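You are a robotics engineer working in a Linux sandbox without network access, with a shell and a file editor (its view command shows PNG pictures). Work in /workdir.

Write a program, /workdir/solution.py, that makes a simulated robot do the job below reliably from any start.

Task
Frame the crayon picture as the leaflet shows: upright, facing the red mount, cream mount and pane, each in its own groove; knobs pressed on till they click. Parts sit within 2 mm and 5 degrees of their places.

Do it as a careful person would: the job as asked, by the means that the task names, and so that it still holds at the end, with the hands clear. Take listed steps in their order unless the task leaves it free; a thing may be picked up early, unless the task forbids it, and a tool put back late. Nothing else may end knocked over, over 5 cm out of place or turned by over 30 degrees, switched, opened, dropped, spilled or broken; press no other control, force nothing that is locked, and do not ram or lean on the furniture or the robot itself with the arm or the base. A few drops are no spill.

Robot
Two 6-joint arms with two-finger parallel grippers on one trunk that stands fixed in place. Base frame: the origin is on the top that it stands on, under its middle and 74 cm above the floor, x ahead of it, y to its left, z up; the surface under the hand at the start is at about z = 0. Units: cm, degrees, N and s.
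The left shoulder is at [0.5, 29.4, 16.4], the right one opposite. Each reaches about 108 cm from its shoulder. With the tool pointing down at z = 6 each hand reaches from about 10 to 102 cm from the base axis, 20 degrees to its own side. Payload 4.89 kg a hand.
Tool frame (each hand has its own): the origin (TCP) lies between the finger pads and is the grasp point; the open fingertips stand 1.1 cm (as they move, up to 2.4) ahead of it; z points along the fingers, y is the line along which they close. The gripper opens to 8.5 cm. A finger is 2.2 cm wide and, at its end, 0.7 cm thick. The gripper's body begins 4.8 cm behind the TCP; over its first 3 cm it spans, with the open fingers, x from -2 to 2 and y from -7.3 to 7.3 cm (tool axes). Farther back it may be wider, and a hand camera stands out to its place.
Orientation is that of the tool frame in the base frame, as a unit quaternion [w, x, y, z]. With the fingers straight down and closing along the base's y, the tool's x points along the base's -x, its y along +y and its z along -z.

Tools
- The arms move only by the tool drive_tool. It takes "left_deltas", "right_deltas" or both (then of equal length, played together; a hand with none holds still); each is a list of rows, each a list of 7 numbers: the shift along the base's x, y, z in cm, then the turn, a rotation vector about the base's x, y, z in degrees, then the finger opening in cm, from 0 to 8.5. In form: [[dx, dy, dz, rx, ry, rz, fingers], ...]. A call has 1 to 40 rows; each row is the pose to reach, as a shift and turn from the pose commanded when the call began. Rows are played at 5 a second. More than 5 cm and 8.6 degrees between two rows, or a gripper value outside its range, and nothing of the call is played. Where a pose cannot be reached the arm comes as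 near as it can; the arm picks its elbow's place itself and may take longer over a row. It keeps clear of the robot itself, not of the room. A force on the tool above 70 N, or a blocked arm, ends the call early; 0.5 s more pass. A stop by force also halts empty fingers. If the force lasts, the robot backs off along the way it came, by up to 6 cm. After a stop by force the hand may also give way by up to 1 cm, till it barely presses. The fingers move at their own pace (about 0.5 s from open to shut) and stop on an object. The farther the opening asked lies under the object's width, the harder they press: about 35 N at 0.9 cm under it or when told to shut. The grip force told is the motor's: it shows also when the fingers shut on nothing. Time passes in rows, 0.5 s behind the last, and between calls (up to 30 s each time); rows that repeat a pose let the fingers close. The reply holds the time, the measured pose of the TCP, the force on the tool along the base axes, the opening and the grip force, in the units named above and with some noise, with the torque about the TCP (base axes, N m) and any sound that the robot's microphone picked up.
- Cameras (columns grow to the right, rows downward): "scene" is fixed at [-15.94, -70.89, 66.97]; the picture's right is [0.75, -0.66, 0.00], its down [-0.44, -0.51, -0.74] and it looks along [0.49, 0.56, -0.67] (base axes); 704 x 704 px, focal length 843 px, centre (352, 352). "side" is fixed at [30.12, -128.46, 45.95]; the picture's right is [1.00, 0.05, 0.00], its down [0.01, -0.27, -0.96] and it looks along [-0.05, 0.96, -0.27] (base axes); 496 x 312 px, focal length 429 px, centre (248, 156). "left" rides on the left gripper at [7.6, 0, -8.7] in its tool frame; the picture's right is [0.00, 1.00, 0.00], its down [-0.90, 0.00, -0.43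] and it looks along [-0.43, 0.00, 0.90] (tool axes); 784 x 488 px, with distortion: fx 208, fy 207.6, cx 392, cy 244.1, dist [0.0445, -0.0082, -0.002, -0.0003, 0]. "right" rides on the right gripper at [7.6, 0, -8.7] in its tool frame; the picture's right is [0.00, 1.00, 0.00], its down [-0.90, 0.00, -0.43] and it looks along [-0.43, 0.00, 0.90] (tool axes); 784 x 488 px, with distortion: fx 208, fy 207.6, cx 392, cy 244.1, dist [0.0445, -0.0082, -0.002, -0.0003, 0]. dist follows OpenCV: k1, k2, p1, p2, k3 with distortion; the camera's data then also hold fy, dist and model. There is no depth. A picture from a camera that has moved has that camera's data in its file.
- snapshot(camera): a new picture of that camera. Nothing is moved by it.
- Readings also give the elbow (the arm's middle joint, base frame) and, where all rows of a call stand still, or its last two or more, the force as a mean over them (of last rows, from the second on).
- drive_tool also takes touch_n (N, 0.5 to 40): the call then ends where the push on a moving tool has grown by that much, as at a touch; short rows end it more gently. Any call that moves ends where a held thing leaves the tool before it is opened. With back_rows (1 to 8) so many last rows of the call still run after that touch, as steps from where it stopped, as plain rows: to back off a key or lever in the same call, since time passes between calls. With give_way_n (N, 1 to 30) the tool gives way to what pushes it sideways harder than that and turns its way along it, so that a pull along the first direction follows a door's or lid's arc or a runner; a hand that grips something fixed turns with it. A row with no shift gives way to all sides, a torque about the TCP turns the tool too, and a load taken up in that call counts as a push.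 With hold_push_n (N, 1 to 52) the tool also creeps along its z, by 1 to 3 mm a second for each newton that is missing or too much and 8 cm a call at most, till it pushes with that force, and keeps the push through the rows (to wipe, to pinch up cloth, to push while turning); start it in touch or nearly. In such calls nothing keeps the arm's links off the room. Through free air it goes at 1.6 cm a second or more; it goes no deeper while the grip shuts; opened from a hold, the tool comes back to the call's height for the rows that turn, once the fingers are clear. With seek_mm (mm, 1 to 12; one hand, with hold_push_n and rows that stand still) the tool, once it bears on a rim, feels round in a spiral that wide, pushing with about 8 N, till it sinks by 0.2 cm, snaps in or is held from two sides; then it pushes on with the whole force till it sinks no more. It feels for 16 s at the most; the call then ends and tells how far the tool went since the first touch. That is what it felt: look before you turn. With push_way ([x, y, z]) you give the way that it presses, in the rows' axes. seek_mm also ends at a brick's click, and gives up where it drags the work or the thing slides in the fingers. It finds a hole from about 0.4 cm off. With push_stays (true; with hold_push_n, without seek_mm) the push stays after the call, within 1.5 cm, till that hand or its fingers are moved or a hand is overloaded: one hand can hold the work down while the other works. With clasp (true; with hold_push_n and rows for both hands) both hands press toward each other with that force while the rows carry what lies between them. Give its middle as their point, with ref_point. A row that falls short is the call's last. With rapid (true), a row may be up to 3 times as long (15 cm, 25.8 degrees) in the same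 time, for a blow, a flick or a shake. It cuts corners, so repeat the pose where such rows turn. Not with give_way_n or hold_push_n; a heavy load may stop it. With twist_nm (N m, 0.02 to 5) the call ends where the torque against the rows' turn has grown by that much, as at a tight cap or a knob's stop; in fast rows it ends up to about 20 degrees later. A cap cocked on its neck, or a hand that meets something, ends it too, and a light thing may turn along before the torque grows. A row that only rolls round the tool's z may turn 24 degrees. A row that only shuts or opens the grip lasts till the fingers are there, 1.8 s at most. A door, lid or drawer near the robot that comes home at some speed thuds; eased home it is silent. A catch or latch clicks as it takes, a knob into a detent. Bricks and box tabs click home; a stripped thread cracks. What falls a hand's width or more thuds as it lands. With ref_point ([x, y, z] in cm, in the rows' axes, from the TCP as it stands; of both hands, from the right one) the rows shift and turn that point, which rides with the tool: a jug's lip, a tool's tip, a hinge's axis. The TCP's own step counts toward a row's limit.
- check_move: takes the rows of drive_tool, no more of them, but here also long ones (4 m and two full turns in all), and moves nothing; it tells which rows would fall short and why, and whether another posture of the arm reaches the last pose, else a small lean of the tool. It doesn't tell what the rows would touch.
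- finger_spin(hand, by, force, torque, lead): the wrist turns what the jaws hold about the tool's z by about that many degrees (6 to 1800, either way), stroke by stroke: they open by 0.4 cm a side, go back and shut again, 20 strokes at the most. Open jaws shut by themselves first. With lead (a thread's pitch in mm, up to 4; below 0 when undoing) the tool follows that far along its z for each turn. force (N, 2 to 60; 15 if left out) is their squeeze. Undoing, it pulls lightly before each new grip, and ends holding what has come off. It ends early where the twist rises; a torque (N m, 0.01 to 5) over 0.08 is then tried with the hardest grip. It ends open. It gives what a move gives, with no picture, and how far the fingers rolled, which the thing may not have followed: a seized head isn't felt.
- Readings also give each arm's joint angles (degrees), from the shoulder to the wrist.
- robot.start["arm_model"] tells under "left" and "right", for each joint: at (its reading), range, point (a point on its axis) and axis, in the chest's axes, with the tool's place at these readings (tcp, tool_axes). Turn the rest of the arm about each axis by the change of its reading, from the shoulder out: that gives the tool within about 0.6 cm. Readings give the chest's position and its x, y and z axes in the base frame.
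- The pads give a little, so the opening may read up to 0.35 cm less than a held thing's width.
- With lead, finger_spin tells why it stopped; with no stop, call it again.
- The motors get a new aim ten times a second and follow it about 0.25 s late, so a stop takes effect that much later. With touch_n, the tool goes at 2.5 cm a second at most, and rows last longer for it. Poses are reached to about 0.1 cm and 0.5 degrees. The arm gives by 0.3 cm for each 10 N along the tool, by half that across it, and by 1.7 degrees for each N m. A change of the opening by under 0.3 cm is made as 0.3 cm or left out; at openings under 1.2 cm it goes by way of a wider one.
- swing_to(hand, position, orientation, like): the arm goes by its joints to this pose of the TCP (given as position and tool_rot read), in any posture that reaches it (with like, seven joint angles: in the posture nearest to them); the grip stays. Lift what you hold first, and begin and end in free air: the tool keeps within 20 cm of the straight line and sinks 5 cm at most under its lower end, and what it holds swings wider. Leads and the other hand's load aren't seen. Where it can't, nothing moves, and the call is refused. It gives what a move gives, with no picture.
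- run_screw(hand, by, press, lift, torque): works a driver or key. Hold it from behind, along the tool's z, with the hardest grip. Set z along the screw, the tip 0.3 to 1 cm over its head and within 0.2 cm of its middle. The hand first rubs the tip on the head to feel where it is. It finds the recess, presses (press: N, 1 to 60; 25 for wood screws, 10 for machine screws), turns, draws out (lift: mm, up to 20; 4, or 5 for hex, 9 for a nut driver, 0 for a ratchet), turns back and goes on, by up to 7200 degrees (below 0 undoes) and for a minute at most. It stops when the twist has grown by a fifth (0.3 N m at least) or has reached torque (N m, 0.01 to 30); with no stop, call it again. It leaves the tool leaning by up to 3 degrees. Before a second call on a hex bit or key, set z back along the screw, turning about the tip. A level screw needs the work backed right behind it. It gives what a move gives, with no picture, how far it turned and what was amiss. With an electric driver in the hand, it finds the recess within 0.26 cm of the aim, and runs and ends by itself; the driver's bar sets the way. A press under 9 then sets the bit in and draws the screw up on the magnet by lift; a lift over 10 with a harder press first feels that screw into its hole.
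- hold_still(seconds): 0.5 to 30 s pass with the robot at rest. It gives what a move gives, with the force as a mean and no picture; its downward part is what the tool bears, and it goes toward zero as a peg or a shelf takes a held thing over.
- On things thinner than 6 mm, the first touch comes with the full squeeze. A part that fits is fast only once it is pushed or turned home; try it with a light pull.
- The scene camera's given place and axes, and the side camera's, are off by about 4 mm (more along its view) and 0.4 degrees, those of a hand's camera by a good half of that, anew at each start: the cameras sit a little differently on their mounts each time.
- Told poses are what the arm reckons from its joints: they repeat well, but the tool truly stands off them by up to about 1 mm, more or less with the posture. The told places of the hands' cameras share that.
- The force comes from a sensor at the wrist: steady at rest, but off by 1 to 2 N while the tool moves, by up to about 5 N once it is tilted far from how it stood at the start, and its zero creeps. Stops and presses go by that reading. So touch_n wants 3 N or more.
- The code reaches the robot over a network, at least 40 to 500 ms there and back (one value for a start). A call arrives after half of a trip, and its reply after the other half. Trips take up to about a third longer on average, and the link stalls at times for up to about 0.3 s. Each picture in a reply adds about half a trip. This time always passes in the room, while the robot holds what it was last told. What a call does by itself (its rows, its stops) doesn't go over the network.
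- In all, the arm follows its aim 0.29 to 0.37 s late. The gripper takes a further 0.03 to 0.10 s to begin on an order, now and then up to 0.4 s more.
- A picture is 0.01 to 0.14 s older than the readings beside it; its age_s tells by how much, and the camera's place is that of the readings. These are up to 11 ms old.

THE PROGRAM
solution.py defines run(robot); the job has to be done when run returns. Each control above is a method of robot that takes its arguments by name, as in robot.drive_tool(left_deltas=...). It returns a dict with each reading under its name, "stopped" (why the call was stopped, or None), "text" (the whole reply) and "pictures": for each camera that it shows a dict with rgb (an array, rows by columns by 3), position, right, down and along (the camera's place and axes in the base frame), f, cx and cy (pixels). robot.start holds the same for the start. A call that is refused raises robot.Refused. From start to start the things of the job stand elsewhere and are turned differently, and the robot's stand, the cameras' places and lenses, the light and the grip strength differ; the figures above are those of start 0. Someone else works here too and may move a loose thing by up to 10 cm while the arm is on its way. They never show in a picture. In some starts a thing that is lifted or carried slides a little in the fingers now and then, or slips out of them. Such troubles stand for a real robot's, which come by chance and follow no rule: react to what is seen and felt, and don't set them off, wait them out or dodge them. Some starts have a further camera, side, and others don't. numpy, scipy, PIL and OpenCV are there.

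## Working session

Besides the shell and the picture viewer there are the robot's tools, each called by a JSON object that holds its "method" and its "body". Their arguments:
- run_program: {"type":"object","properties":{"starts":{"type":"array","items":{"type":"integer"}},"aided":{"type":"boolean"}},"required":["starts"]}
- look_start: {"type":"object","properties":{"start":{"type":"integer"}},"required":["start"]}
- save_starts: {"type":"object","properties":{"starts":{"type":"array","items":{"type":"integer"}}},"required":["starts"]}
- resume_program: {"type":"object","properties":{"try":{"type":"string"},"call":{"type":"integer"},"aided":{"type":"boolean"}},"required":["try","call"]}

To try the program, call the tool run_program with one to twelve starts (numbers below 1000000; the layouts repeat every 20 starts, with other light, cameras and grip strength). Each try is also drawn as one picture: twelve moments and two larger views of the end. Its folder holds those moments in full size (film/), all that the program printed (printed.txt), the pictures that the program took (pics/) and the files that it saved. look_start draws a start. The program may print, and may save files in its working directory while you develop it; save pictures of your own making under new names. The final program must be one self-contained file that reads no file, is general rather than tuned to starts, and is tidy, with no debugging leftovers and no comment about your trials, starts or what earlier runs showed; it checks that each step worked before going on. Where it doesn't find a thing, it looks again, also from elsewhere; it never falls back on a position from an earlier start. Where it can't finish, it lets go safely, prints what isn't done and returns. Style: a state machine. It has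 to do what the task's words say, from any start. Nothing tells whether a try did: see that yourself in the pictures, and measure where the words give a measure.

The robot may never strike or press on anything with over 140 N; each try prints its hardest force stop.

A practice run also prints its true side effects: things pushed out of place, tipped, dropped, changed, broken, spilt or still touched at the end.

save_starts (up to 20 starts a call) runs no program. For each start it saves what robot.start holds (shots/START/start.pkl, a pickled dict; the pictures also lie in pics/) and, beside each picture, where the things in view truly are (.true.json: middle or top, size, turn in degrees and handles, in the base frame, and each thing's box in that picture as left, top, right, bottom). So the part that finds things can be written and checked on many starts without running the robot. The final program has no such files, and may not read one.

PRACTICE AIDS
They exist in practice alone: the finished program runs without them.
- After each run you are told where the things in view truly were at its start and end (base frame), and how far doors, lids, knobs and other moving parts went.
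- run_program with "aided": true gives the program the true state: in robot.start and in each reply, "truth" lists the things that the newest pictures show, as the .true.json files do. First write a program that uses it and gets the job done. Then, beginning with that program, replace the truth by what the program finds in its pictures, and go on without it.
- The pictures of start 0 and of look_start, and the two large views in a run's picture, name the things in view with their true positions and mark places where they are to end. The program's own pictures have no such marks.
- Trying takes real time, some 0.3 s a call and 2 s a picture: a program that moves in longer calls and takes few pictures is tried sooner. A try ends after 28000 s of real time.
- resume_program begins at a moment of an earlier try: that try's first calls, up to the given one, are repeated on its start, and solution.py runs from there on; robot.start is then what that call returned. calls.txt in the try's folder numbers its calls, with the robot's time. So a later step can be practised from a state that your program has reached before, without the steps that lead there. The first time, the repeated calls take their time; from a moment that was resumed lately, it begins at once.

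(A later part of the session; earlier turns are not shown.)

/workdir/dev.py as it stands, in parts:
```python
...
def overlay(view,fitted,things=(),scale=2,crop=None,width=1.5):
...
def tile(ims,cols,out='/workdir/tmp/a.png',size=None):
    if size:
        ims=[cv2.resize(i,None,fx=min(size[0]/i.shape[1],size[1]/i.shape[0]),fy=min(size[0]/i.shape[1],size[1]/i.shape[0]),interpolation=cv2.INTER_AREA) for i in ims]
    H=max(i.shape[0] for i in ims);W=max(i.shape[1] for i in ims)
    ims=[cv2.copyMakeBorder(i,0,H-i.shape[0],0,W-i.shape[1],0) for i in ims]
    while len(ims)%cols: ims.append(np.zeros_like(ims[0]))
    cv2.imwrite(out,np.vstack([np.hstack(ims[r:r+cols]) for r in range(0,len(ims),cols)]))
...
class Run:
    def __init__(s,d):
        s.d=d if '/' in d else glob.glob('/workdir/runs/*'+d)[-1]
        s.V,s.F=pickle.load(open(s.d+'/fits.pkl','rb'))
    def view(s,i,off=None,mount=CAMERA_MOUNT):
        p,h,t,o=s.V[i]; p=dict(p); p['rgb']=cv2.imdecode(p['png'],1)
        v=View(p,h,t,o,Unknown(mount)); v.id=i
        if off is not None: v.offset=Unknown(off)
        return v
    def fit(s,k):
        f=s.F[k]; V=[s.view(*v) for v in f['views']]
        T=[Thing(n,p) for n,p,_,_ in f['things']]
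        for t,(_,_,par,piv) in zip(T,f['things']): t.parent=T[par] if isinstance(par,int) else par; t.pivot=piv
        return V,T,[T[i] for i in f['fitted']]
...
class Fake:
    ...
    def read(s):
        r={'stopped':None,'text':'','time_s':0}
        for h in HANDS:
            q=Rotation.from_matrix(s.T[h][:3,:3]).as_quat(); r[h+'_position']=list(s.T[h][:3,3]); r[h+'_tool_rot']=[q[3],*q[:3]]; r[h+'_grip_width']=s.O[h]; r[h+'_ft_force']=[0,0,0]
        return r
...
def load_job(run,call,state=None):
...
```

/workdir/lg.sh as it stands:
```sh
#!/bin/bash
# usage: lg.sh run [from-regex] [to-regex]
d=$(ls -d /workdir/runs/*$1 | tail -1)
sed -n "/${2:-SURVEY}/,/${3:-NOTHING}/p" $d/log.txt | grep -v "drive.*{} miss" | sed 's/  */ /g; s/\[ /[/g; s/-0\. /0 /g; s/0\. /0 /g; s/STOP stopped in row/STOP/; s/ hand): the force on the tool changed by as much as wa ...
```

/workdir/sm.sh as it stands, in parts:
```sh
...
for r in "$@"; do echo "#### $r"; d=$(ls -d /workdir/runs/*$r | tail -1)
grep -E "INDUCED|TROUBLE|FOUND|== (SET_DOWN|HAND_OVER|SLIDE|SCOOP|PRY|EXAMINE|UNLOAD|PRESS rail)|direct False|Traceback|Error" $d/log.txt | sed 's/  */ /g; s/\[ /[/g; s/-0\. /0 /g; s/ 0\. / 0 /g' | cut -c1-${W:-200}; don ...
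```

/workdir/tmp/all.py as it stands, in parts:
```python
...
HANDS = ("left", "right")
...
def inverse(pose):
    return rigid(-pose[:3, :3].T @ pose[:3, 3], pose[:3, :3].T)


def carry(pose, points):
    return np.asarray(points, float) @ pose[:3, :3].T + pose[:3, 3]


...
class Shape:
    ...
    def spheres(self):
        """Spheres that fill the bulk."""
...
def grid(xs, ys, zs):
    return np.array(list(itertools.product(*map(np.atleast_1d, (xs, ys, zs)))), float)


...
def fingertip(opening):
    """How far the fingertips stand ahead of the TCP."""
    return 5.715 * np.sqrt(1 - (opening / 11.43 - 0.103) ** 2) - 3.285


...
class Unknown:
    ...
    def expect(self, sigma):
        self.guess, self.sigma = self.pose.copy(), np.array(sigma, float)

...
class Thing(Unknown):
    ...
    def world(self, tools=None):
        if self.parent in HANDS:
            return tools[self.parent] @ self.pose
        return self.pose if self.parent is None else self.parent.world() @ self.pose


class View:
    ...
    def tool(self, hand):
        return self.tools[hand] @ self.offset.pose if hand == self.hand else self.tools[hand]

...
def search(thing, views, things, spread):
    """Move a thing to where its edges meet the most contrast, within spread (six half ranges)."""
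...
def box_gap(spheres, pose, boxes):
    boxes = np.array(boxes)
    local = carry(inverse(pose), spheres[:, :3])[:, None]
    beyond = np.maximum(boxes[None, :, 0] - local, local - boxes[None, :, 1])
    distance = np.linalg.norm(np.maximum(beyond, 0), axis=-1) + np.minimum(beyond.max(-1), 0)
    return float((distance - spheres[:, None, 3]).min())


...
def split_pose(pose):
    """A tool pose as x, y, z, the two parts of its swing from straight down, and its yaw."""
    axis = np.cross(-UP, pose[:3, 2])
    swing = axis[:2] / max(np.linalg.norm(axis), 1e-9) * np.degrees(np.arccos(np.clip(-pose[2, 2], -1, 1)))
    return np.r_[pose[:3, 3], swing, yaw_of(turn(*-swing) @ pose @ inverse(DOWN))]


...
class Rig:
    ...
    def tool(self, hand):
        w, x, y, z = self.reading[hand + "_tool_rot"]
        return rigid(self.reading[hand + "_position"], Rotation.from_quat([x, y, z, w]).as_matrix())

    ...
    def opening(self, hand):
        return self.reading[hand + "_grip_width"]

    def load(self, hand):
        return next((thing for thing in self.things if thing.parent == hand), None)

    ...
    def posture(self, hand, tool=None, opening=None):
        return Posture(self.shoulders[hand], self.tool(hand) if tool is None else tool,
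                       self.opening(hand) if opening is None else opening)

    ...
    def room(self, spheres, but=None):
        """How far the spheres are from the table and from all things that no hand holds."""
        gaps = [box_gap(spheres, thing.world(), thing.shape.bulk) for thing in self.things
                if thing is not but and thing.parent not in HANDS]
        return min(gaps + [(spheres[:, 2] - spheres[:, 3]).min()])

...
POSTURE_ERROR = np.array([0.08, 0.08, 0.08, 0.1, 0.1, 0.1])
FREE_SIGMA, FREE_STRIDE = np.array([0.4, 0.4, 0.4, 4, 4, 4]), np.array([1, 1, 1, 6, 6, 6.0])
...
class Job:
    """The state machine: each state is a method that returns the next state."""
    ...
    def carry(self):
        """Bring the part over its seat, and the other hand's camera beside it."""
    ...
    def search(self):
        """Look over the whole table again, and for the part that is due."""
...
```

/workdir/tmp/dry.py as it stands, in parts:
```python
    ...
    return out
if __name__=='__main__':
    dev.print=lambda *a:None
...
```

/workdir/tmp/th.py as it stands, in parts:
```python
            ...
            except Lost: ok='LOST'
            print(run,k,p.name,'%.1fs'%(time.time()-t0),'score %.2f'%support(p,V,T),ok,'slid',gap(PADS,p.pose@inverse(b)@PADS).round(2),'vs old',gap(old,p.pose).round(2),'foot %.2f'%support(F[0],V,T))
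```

```bash
cd /workdir && cat src/d_hunt.py; W=150 ./lg.sh 037_start205 "INDUCED" "APPROACH" | grep -v "board\|foot\|leaflet"
```

```text
# --------------------------------------------------------------------------
# Finding a part that lies any way up
# --------------------------------------------------------------------------

DIRECTIONS, UNSEEN = 8, 0.3
FACES = np.array([turn(), turn(x=180), turn(x=90), turn(x=-90), turn(y=90), turn(y=-90)])


class Evidence:
    """The edges of a picture that the known things do not account for, sorted by their direction."""

    def __init__(self, view, known):
        self.view, self.fields = view, {}
        height, width = view.tone.shape[:2]
        pixels = np.stack(np.meshgrid(np.arange(0, width, 2.0), np.arange(0, height, 2.0)), -1)
        lens = np.array([[view.focal[0], 0, view.centre[0]], [0, view.focal[1], view.centre[1]], [0, 0, 1]])
        rays = cv2.undistortPoints(pixels.reshape(-1, 1, 2), lens, np.array(view.dist, float))
        rays = np.c_[rays[:, 0], np.ones(len(rays))].reshape(*pixels.shape[:2], 3)
        depth = view.depth(rays, known)
        for leaflet in (thing for thing in known if thing.name == "leaflet"):
            depth[first_hit(rays, view.seen(leaflet), leaflet.shape.bulk, 0) < depth] = 0
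        self.depth = depth.repeat(2, 0).repeat(2, 1)[:height, :width].astype(np.float32)

        fresh = np.ones((height, width), np.uint8)
        for thing in known:
            trace = Trace(view, thing, known, 1)
            along = 7 * trace.normal[:, ::-1] * (1, -1)
            strokes = np.round(np.stack([trace.origin - along, trace.origin + along], 1)).astype(np.int32)
            cv2.polylines(fresh, strokes, False, 0, 4)

        dy, dx = np.gradient((view.tone - cv2.GaussianBlur(view.tone, (0, 0), 2.5)) / view.faint, axis=(0, 1))
        x, y = np.meshgrid(*[np.arange(-7, 8)] * 2)
        energies = []
        for angle in np.arange(DIRECTIONS) * np.pi / DIRECTIONS:
            c, s = float(np.cos(angle)), float(np.sin(angle))
            line = np.exp(-0.5 * (((c * x + s * y) / 3) ** 2 + ((c * y - s * x) / 0.6) ** 2)).astype(np.float32)
            energies.append(np.square(cv2.filter2D(c * dy - s * dx, -1, line / line.sum())).mean(2))
        strongest = np.max(energies, 0)
        rival = 0.15 * cv2.dilate(strongest, np.ones((7, 7), np.uint8)) + 0.25
        clutter = 8 * cv2.GaussianBlur(np.median(energies, 0), (0, 0), 6)
        self.ridges = [fresh * energy / (strongest + rival + clutter) for energy in energies]

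    def field(self, blur):
        """The ridges, each widened to about blur pixels."""
        if blur not in self.fields:
            disc = cv2.getStructuringElement(cv2.MORPH_ELLIPSE, (2 * round(blur) + 1,) * 2)
            self.fields[blur] = np.array([cv2.GaussianBlur(cv2.dilate(ridge, disc), (0, 0), 0.3 + blur / 2)
                                          for ridge in self.ridges])
        return self.fields[blur]

    def spots(self, pixels, depths):
        """Rows and columns of the pixels, and whether what lies there is in sight."""
        sighted = self.view.inside(pixels)
        columns, rows = np.moveaxis(np.where(sighted[..., None], pixels + 0.5, 0).astype(np.int32), -1, 0)
        return rows, columns, sighted & (depths < self.depth[rows, columns] + 0.6)

    def rate(self, shape, poses, blur):
        """For each pose a row: how well the picture shows the shape's edges and colours there."""
        poses = (inverse(self.view.camera()) @ poses).astype(np.float32)

        def project(points):
            seen = np.einsum("nij,kj->nki", poses[:, :3, :3], points.astype(np.float32), optimize=True)
            seen += poses[:, None, :3, 3]
            return self.view.pixels(seen), seen[..., 2]

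        cues = []
        if len(shape.sketch):
            lengths = np.linalg.norm(shape.sketch[:, 1] - shape.sketch[:, 0], axis=1)
            pieces = [np.linspace(*edge, int(length // 3.5) + 2) for edge, length in zip(shape.sketch, lengths)]
            starts, ends = (np.vstack([piece[span] for piece in pieces]) for span in (np.s_[:-1], np.s_[1:]))
            middles = (starts + ends) / 2
            (pixels, depths), (ahead, _) = project(middles), project(0.9 * middles + 0.1 * ends)
            run = ahead - pixels
            bins = np.round(np.arctan2(run[..., 1], run[..., 0]) * DIRECTIONS / np.pi).astype(np.int32) % DIRECTIONS
            rows, columns, sighted = self.spots(pixels, depths)
            eyes = -np.einsum("nji,nj->ni", poses[:, :3, :3], poses[:, :3, 3])
            outward = np.isclose(middles, shape.bulk[0][1]) * 1.0 - np.isclose(middles, shape.bulk[0][0])
            facing = np.any(outward * (eyes[:, None] - middles) > 0, axis=-1) | (np.abs(outward).sum(1) < 2)
            values = np.where(sighted, self.field(blur)[bins, rows, columns], UNSEEN)
            cues.append(np.sum(values * facing, 1) / np.maximum(facing.sum(1), 1))
        for colour, points in shape.marks:
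            rows, columns, sighted = self.spots(*project(points))
            cues.append(np.where(sighted, colours(self.view)[colour][rows, columns], UNSEEN).mean(1))
        return np.transpose(cues)


def resting_poses(shape, near, count):
    """Poses by chance in which a shape might have come to rest, most of them near a place."""
    chance = np.random.default_rng(3)
    heights = np.ptp(shape.corners @ FACES[:, 2, :3].T, axis=0)
    likely = 1 / (heights + 3)
    tilts = chance.normal(0, 1, (count, 3)) * (1, 1, 0) * chance.choice((0, 8, 25), (count, 1))
    yaws = chance.uniform(0, 360, (count, 1)) * UP
    poses = nudges(np.c_[0 * yaws, yaws]) @ nudges(np.c_[0 * tilts, tilts])
    poses = poses @ FACES[chance.choice(len(FACES), count, p=likely / likely.sum())]
    poses[:, :2, 3] = near[:2] + chance.normal(0, 1, (count, 2)) * chance.choice((5, 10, 25), (count, 1))
    poses = poses @ inverse(shape.centre)
    floors = chance.choice((0, 0, RACK_FLOOR, BOARD_TOP, BOARD_TOP, FOOT_TOP), count)
    poses[:, 2, 3] = floors - (poses[:, 2, :3] @ shape.corners.T).min(1)
    return poses


def hunt(shape, evidence, poses, pivot, ways, count):
    """Let the best of many guessed poses climb by random steps about the pivot; returns the best few."""
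    chance = np.random.default_rng(4)

    def rate(guesses, blur):
        lots = np.array_split(guesses, len(guesses) // 8000 + 1)
        return np.concatenate([np.mean([seen.rate(shape, lot, blur) for seen in evidence], 0).prod(1) for lot in lots])

    scores = rate(poses, 6)
    for keep, blur, stride in ((600, 6, 1), (400, 6, 1), (250, 4, 0.8), (150, 4, 0.6), (100, 2, 0.4), (70, 2, 0.3),
                               (50, 1, 0.2), (50, 1, 0.1)):
        poses = poses[np.argsort(-scores)[:keep]]
        steps = chance.normal(0, stride, (len(poses), 50, 6)) * ways * (chance.random((len(poses), 50, 6)) < 0.6)
        steps[:, 0] = 0
        tries = poses.repeat(50, 0) @ about(pivot, nudges(steps.reshape(-1, 6)))
        rates = rate(tries, blur).reshape(-1, 50)
        poses, scores = tries[50 * np.arange(len(poses)) + rates.argmax(1)], rates.max(1)
    best = []
    for pose in poses[np.argsort(-scores)]:
        if all(np.linalg.norm(gap(pose @ shape.centre, other @ shape.centre)[:3]) > 0.8 for other in best):
            best.append(pose)
    return best[:count]
 138.5 INDUCED DROP post 0.51 [33.52 -27.87 16.84]
 138.5 !! TROUBLE the right arm did not arrive (dropped)
 138.5 == RECOVER post right call 49 cpu 38
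 140.7 drive right {} rel [-12.45 -8.74 14.34 -0.41 -0.26 -85.63] F [-0.1 -0.5 0.7] open 0.00 
 145.6 drive right {'touch_n': 15} miss [0.03 -0.01 -0.03 0 0 0 ] F [0.3 0.1 0.5] open 1.61 
 149.6 drive right {'touch_n': 15} miss [-0.02 0.04 0.01 0 0 0 ] F [0.1 -0.3 0.1] open 1.61 
 149.6 == SEARCH post right call 53 cpu 38
 211.3 fit#79 post [16, 17, 18, 19, 20, 21, 22] 0.54 moved [0 -0.29 -0.09 -1.93 0.08 0.7 ]
 211.3 fit#81 post [16, 17, 18, 19, 20, 21, 22] 0.44 moved [-0.09 0.04 0.05 -0.2 -0.48 4.37]
 211.3 fit#83 post [16, 17, 18, 19, 20, 21, 22] 0.50 moved [0.06 -0.08 -0.25 -0.31 0.75 2.4 ]
 211.3 fit#85 post [16, 17, 18, 19, 20, 21, 22] 0.45 moved [0.06 0.1 -0.03 -0.46 -1.19 -1.2 ]
 211.3 fit#87 post [16, 17, 18, 19, 20, 21, 22] 0.45 moved [0.03 0.17 0.11 -0.45 0.01 4.38]
 211.3 fit#89 post [16, 17, 18, 19, 20, 21, 22] 0.00 moved [-0.07 -0.02 -0.18 -0.69 0.75 -1.62]
 211.3 fit#91 post [16, 17, 18, 19, 20, 21, 22] 0.00 moved [-0.11 -0.2 0.09 0.68 -0.28 -1.05]
 265.4 fit#94 post [23, 24, 25] 0.49 moved [-0.12 0.06 0.14 2.59 0.29 0.37]
 265.4 fit#97 post [23, 24, 25] 0.42 moved [0.05 0.07 0.08 0.32 1.25 0.17]
 265.4 fit#100 post [23, 24, 25] 0.49 moved [-0.01 0.01 0 0 0 -0.07]
 265.4 fit#103 post [23, 24, 25] 0.52 moved [0.02 0 0 -0.04 0.12 -0.34]
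 265.4 fit#106 post [23, 24, 25] 0.50 moved [0 0 0.01 0.01 -0.05 0.05]
 265.4 fit#109 post [23, 24, 25] 0.46 moved [0.03 -0.02 0.01 0.03 0.05 -0.44]
 265.4 FOUND post [30.74 -38.62 2.94] z axis [-0.12 -0.99 0 ] y axis [0.24 -0.03 -0.97] [([40.4, -33.1, 8.8], -96.0, 0), ([30.4, -40.1, 2.8], -150.0, 
 265.4 misfit post [-25.29 -8.95 -5.15 -78.49 -64.14 81.18]
 265.4 == PLAN post right call 79 cpu 162
 265.4 plan left post grasp [0 -2.42 11.6 90 0 -90 ] open 4.4 direct False
 265.4 == APPROACH post left call 79 cpu 163
```

```bash
cd /workdir && cat > tmp/r3.py <<'E'
exec(open('/workdir/dev.py').read())
R=Run('037_start205'); V,T,Fi=R.fit(103)
tile([overlay(v,Fi,T,4,'auto') for v in V],3,size=(520,520))
E
./py tmp/r3.py
```

```text
(no output)
```

View /workdir/tmp/a.png

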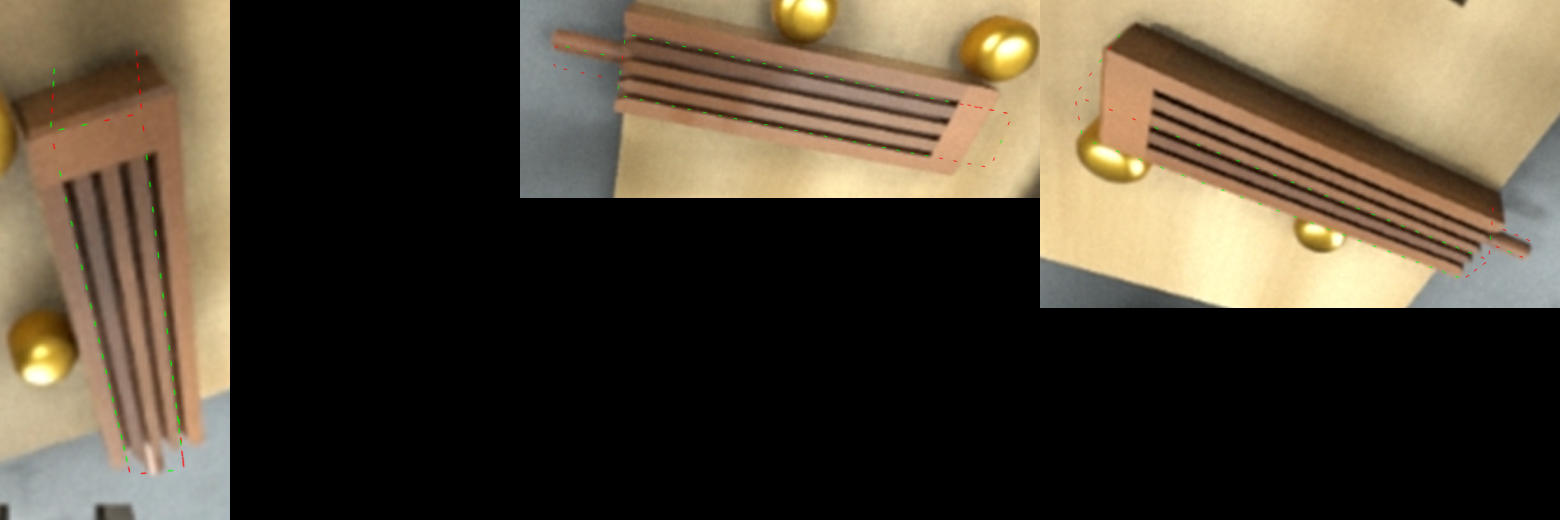

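```bash
cd /workdir && W=190 ./lg.sh 037_start209 "== SET_DOWN" "751.2" | grep -v "fit#.*\(board\|foot\|leaflet\)" | grep -v "fit#.*post \[[0-9, ]\{20,\}" | cut -c1-190; grep -n "stopped" runs/037_start209/texts.txt | sed -n 3,5p | cut -c1-400; ls runs/037_start209/film | head -20
```

```text
 312.2 == SET_DOWN post right call 97 cpu 203
 352.4 drive right {'touch_n': 4} rel [21.34 -13.91 0.61 66.26 -73.79 -73.74] F [-0.3 1.5 1.7] open 1.98 STOP 30 (right) touch
 356.5 == SEARCH post right call 102 cpu 204
 463.0 fit#193 post [38, 39, 40] 0.66 moved [-0.02 -0.05 0.07 -0.17 0.05 0 ]
 463.0 fit#196 post [38, 39, 40] 0.66 moved [0 -0.04 0.04 -0.08 0.04 -0.98]
 463.0 fit#199 post [38, 39, 40] 0.67 moved [0 0 0 0 0 0.]
 463.0 fit#202 post [38, 39, 40] 0.81 moved [0 -0.01 0.07 0.08 0.06 0.04]
 463.0 fit#205 post [38, 39, 40] 0.74 moved [0 -0.01 0.08 -0.06 -0.02 0 ]
 463.0 fit#208 post [38, 39, 40] 0.68 moved [0.01 0.02 -0.07 -0.1 0.05 -0.02]
 463.0 FOUND post [39.07 -21.14 1.83] z axis [-1. 0 0.] y axis [0 0 1.] [([41.6, -44.1, 8.8], -92.0, 0), ([37.8, -21.1, 1.8], -90.0, 90)]
 463.0 misfit post [14.46 -13.08 -6.26 66.11 -73.83 -73.71]
 463.0 == PLAN post right call 128 cpu 323
 463.0 plan right post grasp [0 1.23 7.21 -60 0 -90 ] open 4.4 direct True
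 463.0 == APPROACH post right call 128 cpu 326
 495.3 fit#210 post [41] 0.00 moved [0.04 0 -0.01 0.02 0.26 -0.13]
 495.3 !! TROUBLE the post is not where it was
 495.3 == RECOVER post right call 131 cpu 326
 498.3 drive right {'touch_n': 15} miss [0.05 0.01 0.01 -0.03 0.03 0.11] F [0.2 0.6 0.3] open 4.42 
 501.9 drive right {'touch_n': 15} miss [-0.03 -0.03 -0.02 0 0 0 ] F [-0.2 -0.1 -0.7] open 4.42 
 501.9 == SEARCH post right call 133 cpu 326
 611.2 fit#282 post [49, 50, 51] 0.68 moved [0 0.01 -0.03 0.06 0.11 -0.3 ]
 611.2 fit#285 post [49, 50, 51] 0.68 moved [0 -0.01 0.05 -0.59 -0.14 0.79]
 611.2 fit#288 post [49, 50, 51] 0.68 moved [0 0 0 0 0 0.01]
 611.2 fit#291 post [49, 50, 51] 0.69 moved [0.02 0.03 0.02 0.06 0.06 -0.05]
 611.2 fit#294 post [49, 50, 51] 0.72 moved [0 0.02 0.01 -0.09 -0.04 -0.15]
 611.2 fit#297 post [49, 50, 51] 0.83 moved [0.01 -0.01 -0.01 -0.11 0.06 0.17]
 611.2 FOUND post [32.81 -16.66 1.78] z axis [-1. 0.04 0 ] y axis [0 0 1.] [([41.6, -44.1, 8.8], -92.0, 0), ([31.5, -16.6, 1.8], -92.0, 90)]
 611.2 misfit post [8.68 -8.04 -6.31 65.21 -75.28 -75.48]
 611.2 == PLAN post right call 160 cpu 452
 611.2 plan right post grasp [0 2.09 7.71 -60 0 90 ] open 3.1 direct True
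 611.2 == APPROACH post right call 160 cpu 454
 644.1 fit#299 post [52] 0.85 moved [0 0.02 0 -0.1 0.05 0.2 ]
 648.9 drive right {'touch_n': 5} miss [-0.09 0.05 -0.64 -0.05 -0.05 0.01] F [0.3 0 1.6] open 3.14 STOP 12 (right) touch
 648.9 !! TROUBLE the fingers met something at the post
 648.9 == RECOVER post right call 165 cpu 455
 651.6 drive right {'touch_n': 15} miss [0.06 0.01 0 -0.03 0 -0.11] F [-0.5 -0.9 -0.5] open 3.14 
 655.4 drive right {'touch_n': 15} miss [0.02 -0.04 0.02 0.14 0 0.08] F [-0.1 -0.1 -0.8] open 3.14 
 655.4 == SEARCH post right call 167 cpu 455
 751.2 fit#371 post [60, 61, 62] 0.77 moved [0 -0.04 -0.07 -0.11 -0.06 -0.06]
2678:stopped in row 12 (right hand): the force on the tool changed by as much as was asked; the commanded pose now lies on the row's line, as far along as the tool got
3099:stopped in row 12 (right hand): the force on the tool changed by as much as was asked; the commanded pose now lies on the row's line, as far along as the tool got
3520:stopped in row 13 (right hand): the force on the tool changed by as much as was asked; the commanded pose now lies on the row's line, as far along as the tool got
00_0s.png
01_58s.png
02_99s.png
03_124s.png
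04_199s.png
05_358s.png
06_552s.png
07_839s.png
08_1179s.png
09_1398s.png
10_1652s.png
11_1914s.png
```

```bash
cd /workdir && cat > tmp/r5.py <<'E'
exec(open('/workdir/dev.py').read())
S=pickle.load(open('/workdir/runs/037_start209/states.pkl','rb'))
for n,st,_ in S:
    if st=='recover' and n>160:
        job=load_job('037_start209',n,'recover'); rig=job.rig; h=job.hand; T=rig.tool(h); o=rig.opening(h)
        foot=job.frame.foot
        E=carry(inverse(T)@foot.pose,grid(np.arange(-12.5,12.5,0.1),5.5,2.6))
        E=E[np.abs(E[:,0])<1.3]
        print(n,h,split_pose(T).round(1),o,[(round(e[0],1),round(abs(e[1])-o/2,2),round(fingertip(o)-e[2],2)) for e in E[[0,len(E)//2,-1]].tolist()] if len(E) else '', 'pads room %.2f'%rig.room(rig.posture(h).pads,job.part),'post %.2f'%box_gap(rig.posture(h).pads,job.part.world(),job.part.shape.bulk),'body %.2f %.2f'%(box_gap(rig.posture(h).spheres,job.part.world(),job.part.shape.bulk),rig.room(rig.posture(h).spheres[4:],job.part)))
E
./py tmp/r5.py; sed -n '2676,2690p' runs/037_start209/texts.txt | cut -c1-200
```

```text
165 right [ 31.8 -16.6   4.5  -1.1 -29.9  -2.1] 3.14 [(1.3, 11.86, np.float64(0.89)), (-0.0, 12.07, np.float64(0.15)), (-1.3, 12.29, np.float64(-0.59))] pads room 0.13 post 0.52 body 1.27 1.85
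197 right [ 31.8 -16.6   4.5  -1.1 -30.1  -2.3] 3.14 [(1.3, 11.84, np.float64(0.88)), (-0.0, 12.06, np.float64(0.13)), (-1.2, 12.27, np.float64(-0.57))] pads room 0.11 post 0.49 body 1.23 1.83
229 right [ 31.7 -16.6   4.5  -1.  -30.   -2. ] 3.14 [(1.2, 11.87, np.float64(0.85)), (-0.1, 12.08, np.float64(0.11)), (-1.3, 12.28, np.float64(-0.58))] pads room 0.13 post 0.56 body 1.27 1.85
261 right [ 31.8 -16.6   4.5  -1.1 -29.5  -2.5] 3.14 [(1.2, 11.88, np.float64(0.78)), (-0.1, 12.11, np.float64(0.05)), (-1.3, 12.32, np.float64(-0.63))] pads room 0.13 post 0.52 body 1.28 1.89
295 right [ 31.8 -16.6   4.5  -1.1 -29.5  -2.1] 3.14 [(1.3, 11.87, np.float64(0.92)), (-0.0, 12.08, np.float64(0.18)), (-1.2, 12.29, np.float64(-0.5))] pads room 0.14 post 0.52 body 1.27 1.84
327 right [ 31.7 -16.6   4.5  -0.9 -30.   -2.5] 3.14 [(1.3, 11.78, np.float64(0.79)), (0.0, 12.0, np.float64(0.04)), (-1.3, 12.22, np.float64(-0.7))] pads room 0.03 post 0.50 body 1.25 1.87
360 right [ 31.7 -16.7   4.4  -0.9 -29.8  -2. ] 3.14 [(1.2, 11.98, np.float64(0.86)), (-0.1, 12.19, np.float64(0.12)), (-1.3, 12.38, np.float64(-0.57))] pads room 0.24 post 0.47 body 1.20 1.83
392 right [ 31.7 -16.5   4.5  -1.2 -29.9  -2.3] 3.14 [(1.3, 11.78, np.float64(0.91)), (-0.0, 12.0, np.float64(0.17)), (-1.3, 12.22, np.float64(-0.57))] pads room 0.05 post 0.45 body 1.20 1.84
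424 right [ 31.8 -16.6   4.5  -1.  -29.8  -1.8] 3.14 [(1.2, 11.86, np.float64(0.89)), (-0.0, 12.07, np.float64(0.16)), (-1.3, 12.26, np.float64(-0.53))] pads room 0.13 post 0.56 body 1.30 1.85
chest position: [0.0, -0.0, 16.41]
chest axes: [[1.0, 0.0001, 0.0], [-0.0001, 1.0, 0.0], [0.0, 0.0, 1.0]]
stopped in row 12 (right hand): the force on the tool changed by as much as was asked; the commanded pose now lies on the row's line, as far along as the tool got
198 drive_tool {'touch_n': 15} time_s: 790.1
left_position: [40.03, 28.0, 46.02]
left_tool_rot: [0.001, 0.0, 1.0, -0.002]
left_ft_force: [0.4, 0.1, 1.2]
left_wrist_torque: [-0.03, 0.05, -0.02]
left_grip_width: 8.51
left_grasp_force: 0.1
left_joint angles: [0.9, -17.4, 0.0, 87.7, 70.4, 89.8, 0.8]
left_elbow: [-6.7, 41.5, 56.99]
right_position: [29.75, -16.46, 7.94]
right_tool_rot: [0.26, 0.019, 0.965, -0.004]
right_ft_force: [0.0, 0.4, -0.7]
```

```bash
cd /workdir && cat > tmp/replay.py <<'E'
"""replay recorded searches: ./py tmp/replay.py run [calls...]"""
exec(open('/workdir/dev.py').read())
import sys,time,ast
def searches(run):
    d=glob.glob('/workdir/runs/*'+run)[-1]; out=[]; cur=None
    for l in open(d+'/log.txt'):
        m=re.search(r'== (\w+) (.*?) ?(left|right)? call (\d+)',l)
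        if m:
            cur=None
            if m[1]=='SEARCH' and m[2].strip(): cur=dict(call=int(m[4]),name=m[2].strip(),groups=[],truth=None); out.append(cur)
        elif cur:
            m=re.search(r'fit#\d+ ([a-z ]+) (\[[\d, ]+\])',l)
            if m:
                g=ast.literal_eval(m[2])
                if g not in cur['groups']: cur['groups'].append(g)
            if 'FOUND' in l: cur['truth']=l[l.index('[(['):].strip() if '[([' in l else ''; cur['was']=re.sub(' +',' ',l[l.index('FOUND'):l.index('[([') if '[([' in l else None])
    return out
def setup(run,s,R):
    job=load_job(run,s['call'],'search')
    for k,v in vars(Job(job.rig.robot)).items(): vars(job).setdefault(k,v)
    job.trouble=None
    def V(ids):
        vs=[R.view(i) for i in ids]
        for v in vs: v.mount=job.rig.mounts[v.hand]; v.offset.expect(POSTURE_ERROR)
        return vs
    G=s['groups']; queue=[G[0],G[1][len(G[0]):]]+G[2:]
    job.scout.overview=lambda:V(queue.pop(0))
    job.scout.look_around=lambda *a:V(queue.pop(0) if len(queue)>1 else queue[0])
    return job,V
if __name__=='__main__':
    run=sys.argv[1]; R=Run(run); calls=[int(a) for a in sys.argv[2:]]
    for s in searches(run):
        if calls and s['call'] not in calls or len(s['groups'])<3: continue
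        job,V=setup(run,s,R); p=job.part; t0=time.time(); job.rig.park=lambda *a:None
        try: st=job.search().name
        except Trouble as e: st=str(e)
        W=p.world({h:np.eye(4) for h in HANDS})
        print(run,s['call'],p.name,st,(W@p.shape.centre)[:3,3].round(1),'z',W[:3,2].round(2),'y',W[:3,1].round(2),'score %.2f'%job.scout.fit(p,V(s['groups'][-1]),FREE_SIGMA/4),'%.0fs'%(time.time()-t0),s['truth'],flush=True)
E
cat py; cat > tmp/prof.py <<'E'
import cProfile,pstats,sys
sys.argv=['x','037_start205','53']
cProfile.run(open('/workdir/tmp/replay.py').read(),'/workdir/tmp/prof.out')
pstats.Stats('/workdir/tmp/prof.out').sort_stats('cumtime').print_stats(28)
E
./py tmp/prof.py | cut -c1-150 | grep -v "^$" | tail -32; cat src/d_find.py | sed -n 1,130p
```

```text
#!/bin/bash
PYTHONPATH=/workdir:$PYTHONPATH exec python3 "$@"
         4131974 function calls (4100873 primitive calls) in 58.527 seconds
   Ordered by: cumulative time
   List reduced from 2600 to 28 due to restriction <28>
   ncalls  tottime  percall  cumtime  percall filename:lineno(function)
    440/1    0.012    0.000   58.530   58.530 {built-in method builtins.exec}
        1    0.005    0.005   57.306   57.306 /workdir/tmp/all.py:2221(search)
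        1    0.007    0.007   48.452   48.452 /workdir/tmp/all.py:1464(find)
       10    0.378    0.038   23.175    2.318 /workdir/tmp/all.py:694(__init__)
        2    0.035    0.018   20.958   10.479 /workdir/tmp/all.py:785(hunt)
       18    0.007    0.000   20.851    1.158 /workdir/tmp/all.py:789(rate)
      276    4.280    0.016   20.810    0.075 /workdir/tmp/all.py:739(rate)
       80   19.224    0.240   19.224    0.240 {filter2D}
        1    0.003    0.003   12.576   12.576 /workdir/tmp/all.py:1485(look_closely)
       32    0.005    0.000    9.485    0.296 /workdir/tmp/all.py:1292(fit)
       13    0.000    0.000    9.192    0.707 /workdir/tmp/all.py:1305(fit_best)
        1    0.000    0.000    8.541    8.541 /workdir/tmp/all.py:1444(relocate)
     1380    0.656    0.000    8.292    0.006 /workdir/tmp/all.py:743(project)
    17252    7.494    0.000    8.141    0.000 /workdir/tmp/all.py:358(pixels)
       88    0.128    0.001    7.364    0.084 /workdir/tmp/all.py:533(refine)
     1088    0.282    0.000    4.449    0.004 /workdir/tmp/all.py:412(__init__)
     1448    0.068    0.000    4.104    0.003 /workdir/tmp/all.py:375(depth)
   167974    3.979    0.000    3.979    0.000 {method 'reduce' of 'numpy.ufunc' objects}
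    21650    2.501    0.000    3.433    0.000 /workdir/tmp/all.py:388(first_hit)
     1104    1.594    0.001    3.352    0.003 /workdir/tmp/all.py:733(spots)
      276    0.006    0.000    3.205    0.012 /workdir/tmp/all.py:725(field)
        4    0.690    0.173    3.188    0.797 /workdir/tmp/all.py:652(candidates)
     1438    0.032    0.000    3.099    0.002 /workdir/tmp/all.py:382(hidden)
    55879    2.389    0.000    2.389    0.000 {built-in method numpy.array}
     2542    0.557    0.000    1.683    0.001 /workdir/tmp/all.py:371(inside)
    13346    0.054    0.000    1.457    0.000 /workdir/tmp/all.py:456(moved)
    14434    0.033    0.000    1.401    0.000 /workdir/tmp/all.py:453(project)


# --------------------------------------------------------------------------
# Finding things anywhere on the table
# --------------------------------------------------------------------------

CELL = 0.3
TABLE_X, TABLE_Y = np.arange(2, 70, CELL), np.arange(-78, 72, CELL)


def ramp(value, zero, one):
    return np.clip((value - zero) / (one - zero), 0, 1)


def colours(view):
    """How much each pixel has of each of the kit's colours, with the table taken as grey."""
    if view.colours is None:
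        tones = np.log(cv2.GaussianBlur(view.rgb, (0, 0), 0.8) + 4)
        upper = tones[:len(tones) // 2:3, ::3].reshape(-1, 3)
        upper = upper[upper.mean(1) > np.log(50)]
        vivid = np.ptp(upper, axis=1)
        tones = tones - np.median(upper[vivid <= np.percentile(vivid, 25)], axis=0)
        red, yellow, light = tones[..., 0] - tones[..., 1], tones[..., 1] - tones[..., 2], tones.mean(2)
        dull = np.maximum(np.abs(red), np.abs(yellow))
        found = {
            "wood": ramp(yellow, 0.1, 0.2) * ramp(red - 0.75 * yellow, 0.05, 0) * ramp(light, -0.6, -0.3),
            "walnut": ramp(red, 0.08, 0.18) * ramp(red - 0.68 * yellow, -0.03, 0.04) * ramp(red, 0.85, 0.7),
            "brass": ramp(yellow, 0.38, 0.55) * ramp(red - 0.45 * yellow, 0.06, -0.02) * ramp(light, -1.2, -0.8),
            "red": ramp(red, 0.5, 0.8),
            "grey": ramp(dull, 0.16, 0.08) * ramp(light, 0.4, 0.2),
            "white": ramp(dull, 0.22, 0.14) * ramp(light, 0.1, 0.35),
            "sky": ramp(red + yellow, -0.02, -0.12),
        }
        found.update({"not " + name: 1 - found[name] for name in ("brass", "white")})
        view.colours = {name: value.astype(np.float32) for name, value in found.items()}
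    return view.colours


def colour_share(colour, thing, points, views, things):
    """The mean of a colour over those of a thing's points that the views show, or None."""
    values = []
    for view in views:
        seen = carry(view.seen(thing), points)
        pixels = view.pixels(seen)
        clear = view.inside(pixels) & ~view.hidden(seen, [t for t in things if t is not thing])
        values += list(sample(colours(view)[colour], pixels)[clear])
    return float(np.mean(values)) if values else None


def looks_right(thing, views, things):
    """How well the thing's colours are shown where it is thought to be, from 0 to 1."""
    shares = [colour_share(cue, thing, points, views, things)
              for cue, points in thing.shape.marks if not cue.startswith("edge")]
    return min((share for share in shares if share is not None), default=1.0)


class TopView:
    """Pictures laid out on level planes over the table, to slide shapes over."""

    def __init__(self, views):
        self.views, self.planes, self.maps = views, {}, {}

    def plane(self, height):
        if height not in self.planes:
            x, y = np.meshgrid(TABLE_X, TABLE_Y, indexing="ij")
            layers = []
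            for view in self.views:
                points = carry(inverse(view.camera()), np.stack([x, y, np.full_like(x, height)], -1))
                pixels = view.pixels(points)
                clear = np.kron(~view.hidden(points[::3, ::3], []), np.ones((3, 3), bool))[:len(x), :x.shape[1]]
                clear = ndimage.binary_erosion(clear & view.inside(pixels), iterations=2)
                layers.append((view, pixels, clear.astype(np.float32)))
            self.planes[height] = layers
        return self.planes[height]

    def fuse(self, height, layers):
        weights = [clear for _, _, clear in self.plane(height)]
        return (sum(w * layer for w, layer in zip(weights, layers)) + 0.003) / (sum(weights) + 0.01)

    def colour(self, name, height):
        if (name, height) not in self.maps:
            layers = [sample(colours(view)[name], pixels) for view, pixels, _ in self.plane(height)]
            self.maps[name, height] = self.fuse(height, layers)
        return self.maps[name, height]

    def edge(self, direction, height):
        """How clearly an edge runs across the direction (degrees) at or next to each cell."""
        if ("edge", height) not in self.maps:
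            tensors = []
            for view, pixels, _ in self.plane(height):
                dx, dy = np.gradient(sample(view.tone, pixels) / view.faint, axis=(0, 1))
                tensors.append([cv2.blur(t.mean(2), (2, 2)) for t in (dx * dx - dy * dy, 2 * dx * dy)])
            self.maps["edge", height] = tensors
        c, s = float(np.cos(np.radians(2 * direction))), float(np.sin(np.radians(2 * direction)))
        energies = [np.maximum(c * a + s * b, 0) for a, b in self.maps["edge", height]]
        return self.fuse(height, [cv2.dilate(e / (e + 6), np.ones((3, 3), np.uint8)) for e in energies])

    def candidates(self, shape, rest, yaws, count=4):
        """The likeliest poses of a shape that lies as rest says, turned by one of the yaws."""
        best = np.zeros((len(TABLE_X), len(TABLE_Y)), np.float32)
        best_yaw, border = np.zeros_like(best), 90
        for yaw in yaws:
            pose, score = turn(z=yaw) @ rest, 1.0
            for cue, points in shape.marks:
                points, total = carry(pose, points), 0.0
                for height in set(np.round(points[:, 2], 1)):
                    if cue.startswith("edge"):
                        axis = pose[:3, "xy".index(cue[-1])]
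                        field = self.edge(np.degrees(np.arctan2(axis[1], axis[0])), height)
                    else:
                        field = self.colour(cue, height)
                    field = np.pad(field, border)
                    level = points[np.round(points[:, 2], 1) == height]
                    for i, j in np.round(level[:, :2] / CELL).astype(int) + border:
                        total = total + field[i:i + best.shape[0], j:j + best.shape[1]]
                score = score * total / len(points)
            best_yaw[score > best] = yaw
            best = np.maximum(best, score)
        best = best ** (1 / len(shape.marks))
        result = []
        for _ in range(count):
            i, j = np.unravel_index(cv2.blur(best, (2, 2)).argmax(), best.shape)
            if best[i, j] > 0.25:
                result.append(flat(TABLE_X[i], TABLE_Y[j], 0, best_yaw[i, j]) @ rest)
            best[max(i - 9, 0):i + 10, max(j - 9, 0):j + 10] = 0
        return result
```

```bash
cd /workdir && wc -l src/*.py && ls runs | tail -20 && cat build.py
```

```text
   108 src/a_base.py
   165 src/b_shapes.py
   281 src/c_vision.py
   126 src/d_find.py
   126 src/d_hunt.py
    93 src/e_arm.py
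   297 src/f_rig.py
   340 src/g_scout.py
   321 src/h_plan.py
   511 src/i_job.py
  2368 total
027_start43
027_start48
028_start103
028_start122
028_start127
028_start128
028_start132
028_start134
029_start134
030_start128
031_start128
032_start128
033_start128
034_start132
034_start134
035_start134
036_start132
037_start200
037_start205
037_start209
import glob,sys,pickle,base64
src=''.join(open(f).read() for f in sorted(glob.glob('/workdir/src/*.py')))
for f in sys.argv[1:]:
    if f.startswith('@'):
        run,call,*name=f[1:].split(':'); S=pickle.load(open(glob.glob('/workdir/runs/*'+run)[-1]+'/states.pkl','rb'))
        n,st,data=[s for s in S if s[0]==int(call) and (not name or s[1]==name[0])][0]; print('resume',n,st)
        src+='\nRESUME=%r\n'%((n,name[1] if len(name)>1 else st,base64.b64encode(data)),)
    elif '=' in f: src+='\n'+f+'\n'
    else: src+='\n\n'+open('/workdir/devsrc/'+f+'.py').read()
compile(src,'solution.py','exec')
open('/workdir/solution.py','w').write(src)
print(len(src.splitlines()),'lines')
```

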